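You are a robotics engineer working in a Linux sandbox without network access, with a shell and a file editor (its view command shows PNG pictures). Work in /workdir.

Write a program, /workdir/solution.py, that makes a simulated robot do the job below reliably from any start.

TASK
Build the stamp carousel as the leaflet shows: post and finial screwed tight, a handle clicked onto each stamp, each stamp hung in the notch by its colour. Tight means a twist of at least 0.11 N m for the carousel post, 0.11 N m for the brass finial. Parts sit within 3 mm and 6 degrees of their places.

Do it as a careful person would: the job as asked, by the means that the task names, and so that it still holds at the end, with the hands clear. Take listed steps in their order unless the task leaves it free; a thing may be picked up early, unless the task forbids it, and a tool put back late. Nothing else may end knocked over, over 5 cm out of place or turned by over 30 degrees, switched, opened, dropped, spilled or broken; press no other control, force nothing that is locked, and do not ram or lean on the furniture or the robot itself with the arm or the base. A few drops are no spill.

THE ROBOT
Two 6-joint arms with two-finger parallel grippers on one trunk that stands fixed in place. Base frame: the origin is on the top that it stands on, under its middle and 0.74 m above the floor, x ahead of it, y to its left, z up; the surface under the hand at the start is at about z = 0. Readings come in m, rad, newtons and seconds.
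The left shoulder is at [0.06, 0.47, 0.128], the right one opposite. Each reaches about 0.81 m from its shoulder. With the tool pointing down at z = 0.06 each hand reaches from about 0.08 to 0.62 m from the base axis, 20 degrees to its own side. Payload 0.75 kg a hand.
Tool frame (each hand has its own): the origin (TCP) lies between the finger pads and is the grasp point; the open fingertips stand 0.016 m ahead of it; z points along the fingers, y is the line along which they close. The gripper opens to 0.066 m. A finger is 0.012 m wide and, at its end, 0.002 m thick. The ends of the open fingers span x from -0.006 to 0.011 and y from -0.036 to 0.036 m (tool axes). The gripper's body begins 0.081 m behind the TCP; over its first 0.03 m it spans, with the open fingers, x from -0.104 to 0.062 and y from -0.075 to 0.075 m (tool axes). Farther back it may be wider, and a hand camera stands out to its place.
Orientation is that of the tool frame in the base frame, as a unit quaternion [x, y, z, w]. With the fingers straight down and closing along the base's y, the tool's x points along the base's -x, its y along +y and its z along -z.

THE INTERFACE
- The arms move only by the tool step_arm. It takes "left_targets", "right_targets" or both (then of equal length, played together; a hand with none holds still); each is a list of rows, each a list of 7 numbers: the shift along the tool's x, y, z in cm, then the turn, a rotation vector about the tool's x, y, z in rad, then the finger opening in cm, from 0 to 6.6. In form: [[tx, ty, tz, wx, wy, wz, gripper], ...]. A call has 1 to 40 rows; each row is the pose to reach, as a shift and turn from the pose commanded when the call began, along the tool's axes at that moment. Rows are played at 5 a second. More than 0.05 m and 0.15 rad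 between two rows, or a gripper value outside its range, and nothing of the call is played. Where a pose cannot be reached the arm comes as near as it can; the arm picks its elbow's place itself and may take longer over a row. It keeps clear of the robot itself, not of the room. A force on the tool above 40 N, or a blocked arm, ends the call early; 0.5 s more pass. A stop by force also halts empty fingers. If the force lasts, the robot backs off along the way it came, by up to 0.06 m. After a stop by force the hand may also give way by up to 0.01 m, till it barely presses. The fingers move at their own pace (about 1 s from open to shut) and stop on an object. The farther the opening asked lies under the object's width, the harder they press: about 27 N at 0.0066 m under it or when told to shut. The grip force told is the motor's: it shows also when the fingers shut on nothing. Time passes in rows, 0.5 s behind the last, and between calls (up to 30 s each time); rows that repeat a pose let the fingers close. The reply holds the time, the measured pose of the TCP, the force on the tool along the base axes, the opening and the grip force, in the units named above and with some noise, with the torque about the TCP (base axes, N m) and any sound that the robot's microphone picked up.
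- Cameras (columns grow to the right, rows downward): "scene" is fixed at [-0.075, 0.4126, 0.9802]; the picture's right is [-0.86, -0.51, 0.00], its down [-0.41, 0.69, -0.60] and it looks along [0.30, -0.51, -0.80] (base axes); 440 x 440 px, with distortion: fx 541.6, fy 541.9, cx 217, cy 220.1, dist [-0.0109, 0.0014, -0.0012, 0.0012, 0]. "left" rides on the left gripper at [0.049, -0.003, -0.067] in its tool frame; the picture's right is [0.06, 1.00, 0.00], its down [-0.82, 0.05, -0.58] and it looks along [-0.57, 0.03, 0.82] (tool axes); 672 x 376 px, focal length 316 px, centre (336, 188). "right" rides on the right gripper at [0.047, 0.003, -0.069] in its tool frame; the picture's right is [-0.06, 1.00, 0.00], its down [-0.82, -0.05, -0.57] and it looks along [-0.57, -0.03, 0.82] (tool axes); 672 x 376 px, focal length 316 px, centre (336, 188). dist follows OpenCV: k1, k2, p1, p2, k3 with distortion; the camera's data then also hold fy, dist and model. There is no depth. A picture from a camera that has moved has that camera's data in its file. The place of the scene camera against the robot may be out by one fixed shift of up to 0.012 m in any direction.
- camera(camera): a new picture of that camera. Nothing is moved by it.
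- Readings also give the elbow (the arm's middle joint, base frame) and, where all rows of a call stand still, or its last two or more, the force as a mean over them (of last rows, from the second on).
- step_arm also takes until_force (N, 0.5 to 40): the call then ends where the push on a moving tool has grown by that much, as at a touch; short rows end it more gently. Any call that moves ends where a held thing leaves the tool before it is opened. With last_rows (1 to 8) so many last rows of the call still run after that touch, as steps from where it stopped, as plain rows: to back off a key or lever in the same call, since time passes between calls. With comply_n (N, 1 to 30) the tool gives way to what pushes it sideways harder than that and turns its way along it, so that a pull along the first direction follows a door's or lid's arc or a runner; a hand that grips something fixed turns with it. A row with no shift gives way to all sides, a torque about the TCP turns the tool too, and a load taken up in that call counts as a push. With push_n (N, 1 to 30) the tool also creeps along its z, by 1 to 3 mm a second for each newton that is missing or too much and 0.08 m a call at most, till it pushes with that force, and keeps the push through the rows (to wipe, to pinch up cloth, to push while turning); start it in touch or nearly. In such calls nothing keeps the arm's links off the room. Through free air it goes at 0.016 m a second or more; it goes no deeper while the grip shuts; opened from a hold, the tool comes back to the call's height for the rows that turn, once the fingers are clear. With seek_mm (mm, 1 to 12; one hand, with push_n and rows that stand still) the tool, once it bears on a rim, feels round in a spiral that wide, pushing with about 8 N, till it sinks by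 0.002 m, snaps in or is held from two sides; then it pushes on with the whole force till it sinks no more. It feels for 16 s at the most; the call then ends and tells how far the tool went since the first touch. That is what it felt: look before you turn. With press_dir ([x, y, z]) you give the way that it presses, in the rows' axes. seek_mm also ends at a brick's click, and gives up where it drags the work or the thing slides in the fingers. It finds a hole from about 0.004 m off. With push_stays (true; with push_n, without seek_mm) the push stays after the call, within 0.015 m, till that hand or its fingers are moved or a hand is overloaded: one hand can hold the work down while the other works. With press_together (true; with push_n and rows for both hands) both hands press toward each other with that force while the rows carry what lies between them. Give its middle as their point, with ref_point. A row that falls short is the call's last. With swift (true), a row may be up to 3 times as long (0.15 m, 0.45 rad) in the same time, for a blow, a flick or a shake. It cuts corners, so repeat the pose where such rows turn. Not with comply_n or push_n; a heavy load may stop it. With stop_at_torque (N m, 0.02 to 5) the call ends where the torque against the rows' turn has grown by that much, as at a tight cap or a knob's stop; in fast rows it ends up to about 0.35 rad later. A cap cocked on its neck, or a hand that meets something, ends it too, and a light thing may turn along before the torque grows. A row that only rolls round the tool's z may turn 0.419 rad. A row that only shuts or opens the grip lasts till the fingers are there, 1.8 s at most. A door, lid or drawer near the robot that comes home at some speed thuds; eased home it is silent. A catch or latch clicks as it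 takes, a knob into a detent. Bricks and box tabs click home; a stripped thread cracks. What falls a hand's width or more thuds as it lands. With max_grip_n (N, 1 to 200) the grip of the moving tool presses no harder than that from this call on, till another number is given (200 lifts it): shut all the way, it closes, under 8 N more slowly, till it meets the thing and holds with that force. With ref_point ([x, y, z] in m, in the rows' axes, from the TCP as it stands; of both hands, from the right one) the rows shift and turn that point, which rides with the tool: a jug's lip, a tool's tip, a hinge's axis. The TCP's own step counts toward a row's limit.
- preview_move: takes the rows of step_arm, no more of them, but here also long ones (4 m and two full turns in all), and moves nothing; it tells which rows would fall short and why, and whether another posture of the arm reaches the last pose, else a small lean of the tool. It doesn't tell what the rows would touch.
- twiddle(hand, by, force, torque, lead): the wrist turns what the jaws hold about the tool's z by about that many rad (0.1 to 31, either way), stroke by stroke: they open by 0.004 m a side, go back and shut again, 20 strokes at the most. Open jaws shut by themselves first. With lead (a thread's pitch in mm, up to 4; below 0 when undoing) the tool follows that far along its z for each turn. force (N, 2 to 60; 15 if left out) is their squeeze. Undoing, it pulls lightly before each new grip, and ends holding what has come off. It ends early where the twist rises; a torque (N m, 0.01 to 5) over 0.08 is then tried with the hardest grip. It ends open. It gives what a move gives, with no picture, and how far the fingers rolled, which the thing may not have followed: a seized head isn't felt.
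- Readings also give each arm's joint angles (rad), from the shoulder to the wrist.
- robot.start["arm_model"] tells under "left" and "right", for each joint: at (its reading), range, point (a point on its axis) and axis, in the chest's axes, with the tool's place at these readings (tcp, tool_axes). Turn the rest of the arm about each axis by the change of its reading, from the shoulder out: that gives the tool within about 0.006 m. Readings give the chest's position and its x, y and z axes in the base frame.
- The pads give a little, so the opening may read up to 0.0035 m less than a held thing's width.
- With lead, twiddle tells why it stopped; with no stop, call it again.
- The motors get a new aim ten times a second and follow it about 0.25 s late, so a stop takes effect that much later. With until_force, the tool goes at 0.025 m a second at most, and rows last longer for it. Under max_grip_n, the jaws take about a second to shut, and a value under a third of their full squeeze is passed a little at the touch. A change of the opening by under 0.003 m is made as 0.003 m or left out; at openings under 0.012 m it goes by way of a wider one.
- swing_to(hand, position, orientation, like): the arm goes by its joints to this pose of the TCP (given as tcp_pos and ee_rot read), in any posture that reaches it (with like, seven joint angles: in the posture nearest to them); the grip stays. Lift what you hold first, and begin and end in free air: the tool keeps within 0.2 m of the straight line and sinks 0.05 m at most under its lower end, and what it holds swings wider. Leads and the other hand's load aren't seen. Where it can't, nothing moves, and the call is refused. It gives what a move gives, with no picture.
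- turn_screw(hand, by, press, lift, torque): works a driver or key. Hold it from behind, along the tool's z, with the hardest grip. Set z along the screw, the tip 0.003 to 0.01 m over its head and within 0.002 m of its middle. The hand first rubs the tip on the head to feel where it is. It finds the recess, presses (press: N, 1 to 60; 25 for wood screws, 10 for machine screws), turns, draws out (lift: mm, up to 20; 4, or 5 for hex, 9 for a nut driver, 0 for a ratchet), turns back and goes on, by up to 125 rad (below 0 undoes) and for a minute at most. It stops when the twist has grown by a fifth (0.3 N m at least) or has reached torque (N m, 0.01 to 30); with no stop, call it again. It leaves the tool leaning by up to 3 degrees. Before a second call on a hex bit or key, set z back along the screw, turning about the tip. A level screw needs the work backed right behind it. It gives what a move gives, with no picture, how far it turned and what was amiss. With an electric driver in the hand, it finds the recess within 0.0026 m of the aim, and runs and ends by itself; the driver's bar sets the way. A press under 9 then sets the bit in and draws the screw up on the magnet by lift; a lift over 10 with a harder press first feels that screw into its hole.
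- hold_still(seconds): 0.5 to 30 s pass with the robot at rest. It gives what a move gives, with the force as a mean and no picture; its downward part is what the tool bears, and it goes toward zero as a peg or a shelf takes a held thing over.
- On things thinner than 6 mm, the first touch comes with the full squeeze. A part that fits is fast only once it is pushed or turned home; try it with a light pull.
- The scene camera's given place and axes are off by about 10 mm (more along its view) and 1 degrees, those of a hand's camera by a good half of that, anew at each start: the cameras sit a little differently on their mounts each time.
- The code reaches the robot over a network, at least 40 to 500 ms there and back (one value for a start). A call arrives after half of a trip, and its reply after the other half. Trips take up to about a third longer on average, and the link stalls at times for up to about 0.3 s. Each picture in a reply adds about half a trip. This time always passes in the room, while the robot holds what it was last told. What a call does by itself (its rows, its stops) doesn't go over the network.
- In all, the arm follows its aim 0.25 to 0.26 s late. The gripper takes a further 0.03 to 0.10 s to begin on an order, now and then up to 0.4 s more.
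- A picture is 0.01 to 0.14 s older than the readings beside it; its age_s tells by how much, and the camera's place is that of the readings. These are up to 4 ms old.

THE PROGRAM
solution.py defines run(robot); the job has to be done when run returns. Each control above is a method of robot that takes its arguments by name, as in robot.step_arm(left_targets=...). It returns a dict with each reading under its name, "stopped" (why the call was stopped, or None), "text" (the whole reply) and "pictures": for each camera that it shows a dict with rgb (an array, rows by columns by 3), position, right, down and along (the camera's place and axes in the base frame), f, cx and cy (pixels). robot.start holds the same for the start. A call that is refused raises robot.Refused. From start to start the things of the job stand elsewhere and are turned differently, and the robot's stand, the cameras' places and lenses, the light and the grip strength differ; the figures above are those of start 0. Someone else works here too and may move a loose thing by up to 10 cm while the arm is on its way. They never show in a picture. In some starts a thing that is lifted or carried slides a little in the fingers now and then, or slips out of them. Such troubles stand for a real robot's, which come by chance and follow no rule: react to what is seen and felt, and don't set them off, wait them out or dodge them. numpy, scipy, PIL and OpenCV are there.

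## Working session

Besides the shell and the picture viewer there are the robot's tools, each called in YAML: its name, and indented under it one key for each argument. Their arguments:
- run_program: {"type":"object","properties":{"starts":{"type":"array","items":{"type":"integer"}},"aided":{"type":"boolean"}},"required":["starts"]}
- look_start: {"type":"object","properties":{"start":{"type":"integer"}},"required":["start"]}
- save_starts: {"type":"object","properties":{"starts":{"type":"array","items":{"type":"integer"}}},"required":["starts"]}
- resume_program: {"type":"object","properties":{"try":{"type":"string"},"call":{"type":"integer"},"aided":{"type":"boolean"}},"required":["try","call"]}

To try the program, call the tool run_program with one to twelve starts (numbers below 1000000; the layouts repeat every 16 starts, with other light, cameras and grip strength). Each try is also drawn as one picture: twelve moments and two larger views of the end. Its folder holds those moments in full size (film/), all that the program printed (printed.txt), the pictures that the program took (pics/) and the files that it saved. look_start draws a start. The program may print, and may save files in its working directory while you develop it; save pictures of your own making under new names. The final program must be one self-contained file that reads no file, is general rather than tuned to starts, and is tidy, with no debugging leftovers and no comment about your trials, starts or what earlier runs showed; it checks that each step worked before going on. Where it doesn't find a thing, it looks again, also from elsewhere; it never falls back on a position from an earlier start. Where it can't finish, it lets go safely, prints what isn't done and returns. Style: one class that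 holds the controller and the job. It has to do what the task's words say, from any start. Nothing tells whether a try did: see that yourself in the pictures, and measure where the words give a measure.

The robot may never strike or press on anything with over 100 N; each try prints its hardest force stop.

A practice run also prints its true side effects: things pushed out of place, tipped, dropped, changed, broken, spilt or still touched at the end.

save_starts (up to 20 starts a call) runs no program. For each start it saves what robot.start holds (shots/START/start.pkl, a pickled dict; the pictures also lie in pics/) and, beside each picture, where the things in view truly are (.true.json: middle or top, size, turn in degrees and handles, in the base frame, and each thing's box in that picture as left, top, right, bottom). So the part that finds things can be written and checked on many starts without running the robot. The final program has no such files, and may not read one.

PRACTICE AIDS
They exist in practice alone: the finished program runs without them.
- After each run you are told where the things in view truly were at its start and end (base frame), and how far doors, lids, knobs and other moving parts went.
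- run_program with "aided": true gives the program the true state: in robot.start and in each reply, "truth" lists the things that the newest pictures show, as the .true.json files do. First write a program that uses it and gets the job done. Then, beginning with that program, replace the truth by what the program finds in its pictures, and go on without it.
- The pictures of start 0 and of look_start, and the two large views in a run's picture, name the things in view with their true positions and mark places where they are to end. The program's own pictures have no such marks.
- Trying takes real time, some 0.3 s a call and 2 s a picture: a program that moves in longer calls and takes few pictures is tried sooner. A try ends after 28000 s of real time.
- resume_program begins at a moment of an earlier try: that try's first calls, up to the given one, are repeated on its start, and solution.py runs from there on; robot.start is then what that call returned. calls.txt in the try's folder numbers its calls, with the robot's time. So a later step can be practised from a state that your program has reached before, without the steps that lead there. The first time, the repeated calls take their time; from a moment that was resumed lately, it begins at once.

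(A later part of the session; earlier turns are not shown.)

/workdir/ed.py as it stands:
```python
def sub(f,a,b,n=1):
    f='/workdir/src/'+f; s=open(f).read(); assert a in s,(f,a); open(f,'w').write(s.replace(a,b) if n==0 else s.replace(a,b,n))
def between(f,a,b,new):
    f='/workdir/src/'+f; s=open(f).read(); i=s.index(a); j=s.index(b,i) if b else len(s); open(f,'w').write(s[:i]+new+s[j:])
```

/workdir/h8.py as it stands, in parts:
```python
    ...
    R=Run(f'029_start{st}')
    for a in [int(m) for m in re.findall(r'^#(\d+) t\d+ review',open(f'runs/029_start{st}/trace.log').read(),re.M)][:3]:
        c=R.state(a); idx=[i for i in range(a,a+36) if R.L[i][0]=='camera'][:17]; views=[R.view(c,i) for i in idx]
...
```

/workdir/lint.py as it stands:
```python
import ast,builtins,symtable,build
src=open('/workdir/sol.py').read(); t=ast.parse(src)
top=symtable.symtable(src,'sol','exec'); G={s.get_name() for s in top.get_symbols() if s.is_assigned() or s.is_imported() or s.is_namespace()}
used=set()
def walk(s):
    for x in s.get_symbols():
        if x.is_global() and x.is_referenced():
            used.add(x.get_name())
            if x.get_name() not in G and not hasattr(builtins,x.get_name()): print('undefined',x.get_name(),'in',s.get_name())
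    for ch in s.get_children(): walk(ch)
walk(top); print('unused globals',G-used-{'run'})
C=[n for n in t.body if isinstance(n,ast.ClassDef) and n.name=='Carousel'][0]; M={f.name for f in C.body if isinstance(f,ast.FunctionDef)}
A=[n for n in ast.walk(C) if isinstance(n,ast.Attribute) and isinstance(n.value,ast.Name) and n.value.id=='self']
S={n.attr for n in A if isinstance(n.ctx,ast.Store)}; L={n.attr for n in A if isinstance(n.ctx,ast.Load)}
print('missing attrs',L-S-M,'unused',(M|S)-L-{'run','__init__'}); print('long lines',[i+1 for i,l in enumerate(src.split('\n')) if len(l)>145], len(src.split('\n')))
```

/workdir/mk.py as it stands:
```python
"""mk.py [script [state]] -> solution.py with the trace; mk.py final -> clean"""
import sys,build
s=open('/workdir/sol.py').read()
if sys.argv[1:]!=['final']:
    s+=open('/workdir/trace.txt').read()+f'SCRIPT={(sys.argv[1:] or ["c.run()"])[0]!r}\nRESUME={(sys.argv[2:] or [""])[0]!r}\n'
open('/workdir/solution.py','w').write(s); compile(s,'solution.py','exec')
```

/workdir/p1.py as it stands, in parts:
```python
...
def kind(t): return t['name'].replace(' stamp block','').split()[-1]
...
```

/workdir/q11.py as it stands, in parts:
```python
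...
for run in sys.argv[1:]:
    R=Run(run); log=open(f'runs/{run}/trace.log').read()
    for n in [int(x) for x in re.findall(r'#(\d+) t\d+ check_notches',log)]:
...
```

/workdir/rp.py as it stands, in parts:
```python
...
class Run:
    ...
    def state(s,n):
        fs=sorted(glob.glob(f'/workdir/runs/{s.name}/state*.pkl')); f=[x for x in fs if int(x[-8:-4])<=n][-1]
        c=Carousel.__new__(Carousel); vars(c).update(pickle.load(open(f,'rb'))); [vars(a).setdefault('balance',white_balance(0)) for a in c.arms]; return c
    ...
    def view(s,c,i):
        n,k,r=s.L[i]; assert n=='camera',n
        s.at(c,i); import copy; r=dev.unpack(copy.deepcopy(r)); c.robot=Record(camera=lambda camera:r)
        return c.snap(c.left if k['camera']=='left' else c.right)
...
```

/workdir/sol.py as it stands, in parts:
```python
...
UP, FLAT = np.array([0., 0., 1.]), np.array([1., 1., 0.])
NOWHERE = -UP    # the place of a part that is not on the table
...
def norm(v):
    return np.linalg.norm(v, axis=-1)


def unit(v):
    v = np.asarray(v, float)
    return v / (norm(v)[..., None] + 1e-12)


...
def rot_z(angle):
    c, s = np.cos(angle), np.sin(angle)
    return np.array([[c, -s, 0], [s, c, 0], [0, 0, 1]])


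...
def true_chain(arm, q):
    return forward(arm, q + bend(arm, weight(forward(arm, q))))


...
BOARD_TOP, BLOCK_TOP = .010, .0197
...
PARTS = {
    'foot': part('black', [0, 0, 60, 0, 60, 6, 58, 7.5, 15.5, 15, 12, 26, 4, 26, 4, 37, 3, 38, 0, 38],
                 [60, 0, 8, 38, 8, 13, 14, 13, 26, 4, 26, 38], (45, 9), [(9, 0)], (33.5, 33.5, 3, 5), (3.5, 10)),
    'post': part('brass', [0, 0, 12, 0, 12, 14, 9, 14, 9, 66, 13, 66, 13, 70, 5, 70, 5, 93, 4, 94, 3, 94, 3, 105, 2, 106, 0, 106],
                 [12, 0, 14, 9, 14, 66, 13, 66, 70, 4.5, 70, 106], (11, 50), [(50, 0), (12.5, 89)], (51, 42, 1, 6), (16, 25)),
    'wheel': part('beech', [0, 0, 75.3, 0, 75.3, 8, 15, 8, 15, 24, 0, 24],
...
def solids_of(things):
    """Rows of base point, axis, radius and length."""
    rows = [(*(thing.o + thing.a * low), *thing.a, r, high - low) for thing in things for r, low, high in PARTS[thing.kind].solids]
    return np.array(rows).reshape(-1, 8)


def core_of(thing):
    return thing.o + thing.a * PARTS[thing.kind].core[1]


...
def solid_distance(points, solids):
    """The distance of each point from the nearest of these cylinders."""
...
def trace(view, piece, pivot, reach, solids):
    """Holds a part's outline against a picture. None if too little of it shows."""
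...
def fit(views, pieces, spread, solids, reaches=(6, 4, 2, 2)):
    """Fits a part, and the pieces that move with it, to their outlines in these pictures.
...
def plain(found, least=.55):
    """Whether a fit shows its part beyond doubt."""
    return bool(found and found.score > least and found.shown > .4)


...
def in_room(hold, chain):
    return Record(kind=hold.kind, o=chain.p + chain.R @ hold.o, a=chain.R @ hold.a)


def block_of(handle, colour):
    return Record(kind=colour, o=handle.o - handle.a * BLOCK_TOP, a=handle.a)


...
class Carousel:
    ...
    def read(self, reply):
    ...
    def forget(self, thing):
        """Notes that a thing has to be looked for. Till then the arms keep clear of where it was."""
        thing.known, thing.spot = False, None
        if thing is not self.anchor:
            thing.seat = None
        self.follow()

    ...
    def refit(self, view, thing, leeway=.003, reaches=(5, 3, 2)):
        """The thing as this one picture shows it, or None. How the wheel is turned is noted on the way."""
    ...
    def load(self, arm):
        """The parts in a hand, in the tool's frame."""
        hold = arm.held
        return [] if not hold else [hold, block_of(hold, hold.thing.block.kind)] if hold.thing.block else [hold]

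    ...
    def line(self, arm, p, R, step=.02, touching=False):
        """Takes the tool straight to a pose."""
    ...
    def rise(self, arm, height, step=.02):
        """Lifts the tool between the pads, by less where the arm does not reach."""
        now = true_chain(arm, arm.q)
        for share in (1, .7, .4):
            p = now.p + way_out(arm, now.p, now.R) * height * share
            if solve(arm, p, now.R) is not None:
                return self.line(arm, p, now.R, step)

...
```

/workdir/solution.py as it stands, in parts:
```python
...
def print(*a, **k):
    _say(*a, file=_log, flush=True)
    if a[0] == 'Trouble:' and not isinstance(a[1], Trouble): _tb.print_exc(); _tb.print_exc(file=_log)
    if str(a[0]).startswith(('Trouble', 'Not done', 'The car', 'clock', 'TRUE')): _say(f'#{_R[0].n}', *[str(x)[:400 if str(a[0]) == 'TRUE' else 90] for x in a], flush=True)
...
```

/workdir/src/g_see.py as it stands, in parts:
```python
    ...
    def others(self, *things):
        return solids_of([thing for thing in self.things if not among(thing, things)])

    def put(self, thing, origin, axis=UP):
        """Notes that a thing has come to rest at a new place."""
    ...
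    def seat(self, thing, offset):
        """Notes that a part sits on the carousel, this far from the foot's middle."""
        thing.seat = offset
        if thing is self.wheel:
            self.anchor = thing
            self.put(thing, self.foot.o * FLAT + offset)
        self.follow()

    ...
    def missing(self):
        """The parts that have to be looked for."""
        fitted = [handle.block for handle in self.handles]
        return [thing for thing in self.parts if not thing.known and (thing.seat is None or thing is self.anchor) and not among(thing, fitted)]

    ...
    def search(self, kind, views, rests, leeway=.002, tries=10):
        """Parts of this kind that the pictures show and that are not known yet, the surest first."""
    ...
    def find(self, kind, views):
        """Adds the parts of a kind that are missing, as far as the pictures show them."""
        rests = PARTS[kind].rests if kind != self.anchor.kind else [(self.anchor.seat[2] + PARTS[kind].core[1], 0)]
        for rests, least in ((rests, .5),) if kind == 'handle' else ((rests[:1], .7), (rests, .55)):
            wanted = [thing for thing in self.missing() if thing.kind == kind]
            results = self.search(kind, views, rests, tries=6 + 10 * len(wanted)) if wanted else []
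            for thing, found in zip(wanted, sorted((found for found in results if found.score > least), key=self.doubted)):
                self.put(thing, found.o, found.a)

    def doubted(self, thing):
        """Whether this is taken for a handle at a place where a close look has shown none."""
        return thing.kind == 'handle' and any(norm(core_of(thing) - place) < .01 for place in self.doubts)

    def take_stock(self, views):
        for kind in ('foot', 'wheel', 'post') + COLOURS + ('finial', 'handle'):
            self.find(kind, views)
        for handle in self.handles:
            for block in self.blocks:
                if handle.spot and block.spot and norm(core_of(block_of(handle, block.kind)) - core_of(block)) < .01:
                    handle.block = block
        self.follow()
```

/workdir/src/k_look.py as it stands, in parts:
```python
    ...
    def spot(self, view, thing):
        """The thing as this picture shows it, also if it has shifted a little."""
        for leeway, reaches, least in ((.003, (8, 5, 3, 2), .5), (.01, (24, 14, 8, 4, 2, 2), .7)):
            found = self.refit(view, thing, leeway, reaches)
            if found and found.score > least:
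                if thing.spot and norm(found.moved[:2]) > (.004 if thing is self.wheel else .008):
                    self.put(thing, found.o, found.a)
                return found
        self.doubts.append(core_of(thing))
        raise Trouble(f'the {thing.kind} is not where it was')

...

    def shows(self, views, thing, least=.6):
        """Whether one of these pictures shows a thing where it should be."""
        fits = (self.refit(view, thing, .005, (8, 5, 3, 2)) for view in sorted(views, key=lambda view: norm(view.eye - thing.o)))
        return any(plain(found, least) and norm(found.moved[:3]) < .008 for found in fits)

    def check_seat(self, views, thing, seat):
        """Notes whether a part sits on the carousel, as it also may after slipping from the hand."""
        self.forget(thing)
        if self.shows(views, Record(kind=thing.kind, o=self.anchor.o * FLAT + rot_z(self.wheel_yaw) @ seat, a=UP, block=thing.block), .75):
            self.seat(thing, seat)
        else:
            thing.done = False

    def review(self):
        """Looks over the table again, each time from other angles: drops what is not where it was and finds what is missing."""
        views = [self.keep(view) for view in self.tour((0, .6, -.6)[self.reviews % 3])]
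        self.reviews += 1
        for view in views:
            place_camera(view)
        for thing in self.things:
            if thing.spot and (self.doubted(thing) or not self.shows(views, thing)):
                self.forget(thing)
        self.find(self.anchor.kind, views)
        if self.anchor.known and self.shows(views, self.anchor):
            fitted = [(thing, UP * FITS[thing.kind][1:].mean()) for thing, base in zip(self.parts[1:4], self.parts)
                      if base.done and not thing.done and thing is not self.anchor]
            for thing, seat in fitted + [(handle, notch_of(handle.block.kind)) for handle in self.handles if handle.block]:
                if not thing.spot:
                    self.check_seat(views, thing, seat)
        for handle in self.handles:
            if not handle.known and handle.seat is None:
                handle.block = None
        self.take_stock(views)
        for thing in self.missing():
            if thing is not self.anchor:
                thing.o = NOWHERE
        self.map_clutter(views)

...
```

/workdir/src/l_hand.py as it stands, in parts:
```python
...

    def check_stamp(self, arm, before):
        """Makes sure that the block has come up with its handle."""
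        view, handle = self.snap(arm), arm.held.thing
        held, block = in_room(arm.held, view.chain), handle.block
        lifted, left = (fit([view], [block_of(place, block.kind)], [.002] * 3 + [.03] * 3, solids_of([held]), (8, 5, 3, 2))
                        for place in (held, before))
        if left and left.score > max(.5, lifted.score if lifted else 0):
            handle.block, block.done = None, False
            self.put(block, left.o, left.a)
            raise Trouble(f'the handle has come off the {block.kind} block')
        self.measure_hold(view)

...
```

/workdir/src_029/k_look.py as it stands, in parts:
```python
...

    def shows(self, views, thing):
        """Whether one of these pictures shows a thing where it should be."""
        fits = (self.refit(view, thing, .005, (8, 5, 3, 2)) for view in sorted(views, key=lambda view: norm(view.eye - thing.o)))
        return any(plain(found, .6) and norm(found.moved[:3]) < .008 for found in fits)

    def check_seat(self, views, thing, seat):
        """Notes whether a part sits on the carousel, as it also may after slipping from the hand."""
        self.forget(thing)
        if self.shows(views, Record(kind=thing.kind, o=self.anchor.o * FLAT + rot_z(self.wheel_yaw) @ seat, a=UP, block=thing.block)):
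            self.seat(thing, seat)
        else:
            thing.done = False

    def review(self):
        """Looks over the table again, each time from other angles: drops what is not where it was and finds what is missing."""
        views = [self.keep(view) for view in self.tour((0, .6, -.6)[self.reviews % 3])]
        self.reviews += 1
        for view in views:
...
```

```bash
cd /workdir && export OMP_NUM_THREADS=1 OPENBLAS_NUM_THREADS=1; python3 - <<'EOF'
import re
s=open('trace.txt').read()
s=s.replace("for f in [c.refit(a[0], h, .008, (10, 6, 3, 2))])","for f in [c.refit(a[0][-1], h, .008, (10, 6, 3, 2))])")
open('trace.txt','w').write(s)
EOF
cat > q13.py <<'EOF'
from rp import *
import sys
R=Run('035_start52')
for a,b in ((134,168),(182,214),(445,479)):
    c=R.state(a); c.right.held=None
    vs=[R.view(c,i) for i in range(a,b+1) if R.L[i][0]=='camera']
    c.forget(c.finial); c.finial.o=NOWHERE
    out=[]
    for v in vs:
        th=Record(kind='finial',o=c.anchor.o*FLAT+UP*.1232,a=UP,block=None)
        f=c.refit(v,th,.005,(8,5,3,2))
        if f and f.shown>.4: out.append(f'{f.score:.2f}/{f.shown:.1f} mv{norm(f.moved[:3])*1e3:.0f} d{norm(v.eye-th.o)*1e3:.0f}')
    print(a,out)
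EOF
python3 q13.py
```

```text
134 ['0.23/1.0 mv5 d184', '0.79/0.7 mv3 d180', '0.49/1.0 mv3 d182']
182 ['0.31/1.0 mv7 d181', '0.14/1.0 mv4 d191', '0.30/1.0 mv3 d185']
445 ['0.92/0.9 mv1 d222', '0.99/1.0 mv1 d183', '0.99/1.0 mv1 d177']
```

```bash
cd /workdir && export OMP_NUM_THREADS=1 OPENBLAS_NUM_THREADS=1; cat > /tmp/e2.py <<'EOF'
from ed import *
sub('g_see.py','''            wanted = [thing for thing in self.missing() if thing.kind == kind]
''','''            wanted = [thing for thing in self.missing() if thing.kind == kind and not thing.block]
''')
between('g_see.py','    def doubted(self, thing):','    def take_stock(self, views):','''    def find_stamp(self, views, handle):
        """Looks for a clicked stamp that has gone astray: by its handle, and by either end of its block."""
        colour, best = handle.block.kind, .5
        places = self.search('handle', views, PARTS['handle'].rests, tries=20)
        places += [Record(kind='handle', o=core_of(found) + axis * (BLOCK_TOP - PARTS[colour].core[1]), a=axis)
                   for found in self.search(colour, views, PARTS[colour].rests) for axis in (found.a, -found.a)]
        solids = self.others(handle, handle.block)
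        for place in places:
            found = fit(views, [place, block_of(place, colour)], [.005] * 3 + [.2] * 3, solids, (8, 5, 3, 2))
            traces = [[t for t in found.traces if t.kind == kind] if found else [] for kind in ('handle', colour)]
            merit = min(sum(t.score * t.shown for t in own) / (sum(t.shown for t in own) + .1) for own in traces) * .9 ** self.doubted(place)
            if merit > best:
                best = merit
                self.put(handle, found.o, found.a)

    def doubted(self, thing):
        """How often a close look has shown no such part at this place."""
        return sum(kind == thing.kind and norm(core_of(thing) - place) < .01 for kind, place in self.doubts)

''')
sub('k_look.py','self.doubts.append(core_of(thing))','self.doubts.append((thing.kind, core_of(thing)))')
sub('k_look.py','''        for handle in self.handles:
            if not handle.known and handle.seat is None:
                handle.block = None
''','''        for handle in self.handles:
            if handle.block and not handle.known and handle.seat is None:
                if handle.block.done:
                    self.find_stamp(views, handle)
                else:
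                    handle.block = None
''')
between('k_look.py','    def shows(self, views, thing, least=.6):','    def review(self):','''    def shows(self, views, thing):
        """Whether one of these pictures shows a thing where it should be."""
        fits = (self.refit(view, thing, .005, (8, 5, 3, 2)) for view in sorted(views, key=lambda view: norm(view.eye - thing.o)))
        return any(plain(found, .6) and norm(found.moved[:3]) < .008 for found in fits)

    def check_seat(self, views, thing, seat):
        """Notes whether a part sits on the carousel, as it also may after slipping from the hand."""
        self.forget(thing)
        place = Record(kind=thing.kind, o=self.anchor.o * FLAT + rot_z(self.wheel_yaw) @ seat, a=UP, block=thing.block)
        fits = [self.refit(view, place, .005, (8, 5, 3, 2)) for view in views]
        scores = sorted(found.score * (norm(found.moved[:3]) < .008) for found in fits if plain(found, 0))
        if scores and np.mean(scores[-2:]) > .7:
            self.seat(thing, seat)
        else:
            thing.done = False

''')
sub('l_hand.py','''        self.forget(thing)
        self.rise(arm, height, .012)
''','''        self.forget(thing)
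        if loose and self.anchor is self.wheel:
            self.draw_out(arm)
        self.rise(arm, height, .012)
''')
sub('l_hand.py','''    def check_stamp(self, arm, before):''','''    def draw_out(self, arm):
        """Draws what the hand has taken out from under the wheel, if it lies there."""
        now, middle = true_chain(arm, arm.q), self.wheel.o * FLAT + UP * .018
        depth = .082 - solid_distance(middle[None], solids_of(in_room(hold, now) for hold in self.load(arm)))[0]
        if depth > 0:
            self.line(arm, now.p + unit((now.p - middle) * FLAT) * depth + UP * .006, now.R, .012)

    def check_stamp(self, arm, before):''')
EOF
PYTHONPATH=. python3 /tmp/e2.py; python3 build.py; grep -n "shows(" src/*.py | cut -c1-160; grep -n "review\|Trouble" runs/035_start49/trace.log | cut -c1-120 | head -20; cat q3.py
```

```text
src/k_look.py:48:    def shows(self, views, thing):
src/k_look.py:71:            if thing.spot and (self.doubted(thing) or not self.shows(views, thing)):
src/k_look.py:74:        if self.anchor.known and self.shows(views, self.anchor):
442:Trouble: the handle has slipped out of the hand
444:#551 t956 review 
674:Trouble: the handle is not where it was
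676:#818 t1459 review 
695:Trouble: the red is not where it was
697:#855 t1537 review 
712:Trouble: the red is not where it was
714:#893 t1618 review 
729:Trouble: the red is not where it was
731:#931 t1701 review 
746:Trouble: the red is not where it was
748:#967 t1779 review 
763:Trouble: the red is not where it was
765:#1005 t1860 review 
790:Trouble: the red is not where it was
792:#1047 t1953 review 
807:Trouble: the red is not where it was
809:#1083 t2029 review 
824:Trouble: the red is not where it was
from rp import *
import time,sys
for spec in sys.argv[1:]:
  run,n,d=spec.split(':'); n=int(n)
  R=Run(run); c=R.state(n); true=c.anchor.o.copy(); yaw=c.wheel_yaw
  c.put(c.anchor,c.anchor.o+[float(d),.7*float(d),0]); c.wheel_yaw+=1; c.follow()
  views=[R.view(c,i) for i in range(n,n+36) if R.L[i][0]=='camera'][:16]
  c.tour=lambda twist: views
  c.right.held=None
  t=time.time(); c.review(); print(spec,c.anchor.kind,c.anchor.known,(c.anchor.o-true)*1e3,np.degrees(c.wheel_yaw-yaw),[p.kind for p in c.missing()],[(h.block.kind,h.done,h.seat is not None) for h in c.handles if h.block],[(p.kind,p.done,p.seat is not None) for p in c.parts[1:4]])
```

```bash
cd /workdir && export OMP_NUM_THREADS=1 OPENBLAS_NUM_THREADS=1; cat > q14.py <<'EOF'
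"""offline reviews: compares what review() ends with against the truth"""
from rp import *
import time,sys,re
for spec in sys.argv[1:]:
  run,*ns=spec.split(':'); R=Run(run); log=open(f'runs/{run}/trace.log').read()
  for n in [int(x) for x in ns] or [int(x) for x in re.findall(r'#(\d+) t\d+ review',log)]:
    c=R.state(n); 
    if not hasattr(c,'anchor'): continue
    why=re.findall(r'Trouble: (.*)',log[:log.index(f'#{n} t') ])[-1]
    c.doubts=[d if isinstance(d,tuple) else ('handle',d) for d in c.doubts]
    if any(a.held for a in c.arms): print(run,n,'held, skipped'); continue
    views=[]
    for i in range(n,n+40):
        if i<len(R.L) and R.L[i][0]=='camera' and len(views)<16: views.append(R.view(c,i)); last=i
    c.tour=lambda twist: views
    t=time.time(); c.review(); T=[t for i in range(n,last+1) for t in R.L[i][2].get('truth',[])]
    def err(th):
        key={'handle':'handle','post':'post','wheel':'wheel','finial':'finial','foot':'foot'}.get(th.kind,th.kind+' stamp')
        mid=th.o+th.a*{'handle':.028,'post':.053,'wheel':.012,'finial':.0135,'foot':.019}.get(th.kind,.0147)
        return min([np.subtract(t['centre'],mid) for t in T if key in t['name']] or [np.ones(3)],key=norm)*1e3
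    off=err(c.anchor)*FLAT
    print(run,n,why[:34],'| missing',[p.kind for p in c.missing()],'off',[(p.kind,int(norm(err(p)-off))) for p in c.things if norm(err(p)-off)>9],[(h.block.kind[:3],int(h.done),'hung' if h.seat is not None else f'{h.a[2]:.1f}') for h in c.handles if h.block],f'{time.time()-t:.0f}s',flush=True)
EOF
python3 q14.py 035_start49:551:818:855 2>&1 | tail -8 & python3 q14.py 035_start52 2>&1 | tail; wait; grep -c review runs/03[345]_*/trace.log
```

```text
035_start49 551 the handle has slipped out of the  | missing [] off [] [('yel', 1, 'hung'), ('red', 1, 'hung'), ('gre', 1, 'hung'), ('blu', 0, '-0.1')] 4s
035_start49 818 the handle is not where it was | missing [] off [] [('yel', 1, 'hung'), ('red', 0, '-0.1'), ('pin', 1, 'hung'), ('gre', 1, 'hung'), ('pur', 1, 'hung'), ('blu', 1, 'hung')] 4s
035_start49 855 the red is not where it was | missing [] off [('red', 286)] [('yel', 1, 'hung'), ('pin', 1, 'hung'), ('gre', 1, 'hung'), ('pur', 1, 'hung'), ('blu', 1, 'hung')] 3s
035_start52 134 the finial is not where it was | missing [] off [] [] 4s
035_start52 182 the fingers have missed the finial | missing [] off [] [] 4s
035_start52 445 the handle is not where it was | missing [] off [] [('red', 1, 'hung')] 4s
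035_start52 565 held, skipped
runs/033_start32/trace.log:0
runs/033_start33/trace.log:0
runs/033_start35/trace.log:9
runs/033_start36/trace.log:1
runs/033_start39/trace.log:2
runs/033_start41/trace.log:3
runs/033_start44/trace.log:1
runs/033_start46/trace.log:1
runs/034_start48/trace.log:0
runs/034_start50/trace.log:0
runs/034_start51/trace.log:2
runs/034_start53/trace.log:2
runs/034_start54/trace.log:1
runs/034_start56/trace.log:0
runs/034_start58/trace.log:1
runs/034_start59/trace.log:0
runs/035_start49/trace.log:9
runs/035_start52/trace.log:4
runs/035_start55/trace.log:0
runs/035_start57/trace.log:1
runs/035_start60/trace.log:0
runs/035_start61/trace.log:0
runs/035_start62/trace.log:0
runs/035_start63/trace.log:0
```

```bash
cd /workdir && export OMP_NUM_THREADS=1 OPENBLAS_NUM_THREADS=1; (python3 q14.py 034_start51 034_start53 034_start54 034_start58 035_start57 2>&1 | cut -c1-200 > /tmp/a.txt) & python3 q14.py 033_start36 033_start39 033_start41 033_start44 033_start46 2>&1 | cut -c1-200 | tail -12; wait; cat /tmp/a.txt; python3 lint.py
```

```text
033_start36 140 the right arm was stopped: out of  | missing [] off [] [] 3s
033_start39 438 the left arm was stopped: stopped  | missing [] off [] [('yel', 1, 'hung'), ('red', 1, 'hung')] 2s
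033_start39 561 the left arm cannot reach along a  | missing [] off [] [('yel', 1, 'hung'), ('red', 1, 'hung'), ('gre', 1, 'hung')] 2s
033_start41 38 the right arm cannot reach along a | missing [] off [] [] 3s
033_start41 75 the right arm cannot reach along a | missing [] off [] [] 3s
033_start41 251 the finial is not where it was | missing [] off [] [] 3s
033_start44 405 held, skipped
033_start46 159 the finial is not where it was | missing [] off [] [] 3s
034_start51 109 the wheel is not where it was | missing [] off [] [] 4s
034_start51 777 the fingers do not get down round  | missing [] off [] [('gre', 1, 'hung'), ('blu', 1, 'hung'), ('yel', 1, 'hung'), ('red', 1, 'hung'), ('pur', 1, 'hung')] 3s
034_start53 257 the fingers do not get down round  | missing [] off [] [] 3s
034_start53 700 the handle is not where it was | missing [] off [] [('yel', 1, 'hung'), ('gre', 1, 'hung'), ('pur', 1, 'hung'), ('red', 1, 'hung'), ('blu', 1, 'hung')] 3s
034_start54 665 the handle has slipped out of the  | missing [] off [] [('yel', 1, 'hung'), ('pur', 0, '1.0'), ('blu', 1, 'hung'), ('gre', 1, 'hung'), ('red', 1, 'hung')] 4s
034_start58 72 held, skipped
035_start57 180 the finial is not where it was | missing [] off [] [] 4s
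unused globals set()
missing attrs set() unused set()
long lines [] 2035
```

```bash
cd /workdir && cp -r src src_036 && python3 mk.py "c.patience = 10; c.run()" && python3 -c "import ast;ast.parse(open('solution.py').read())"
```

```text
(no output)
```

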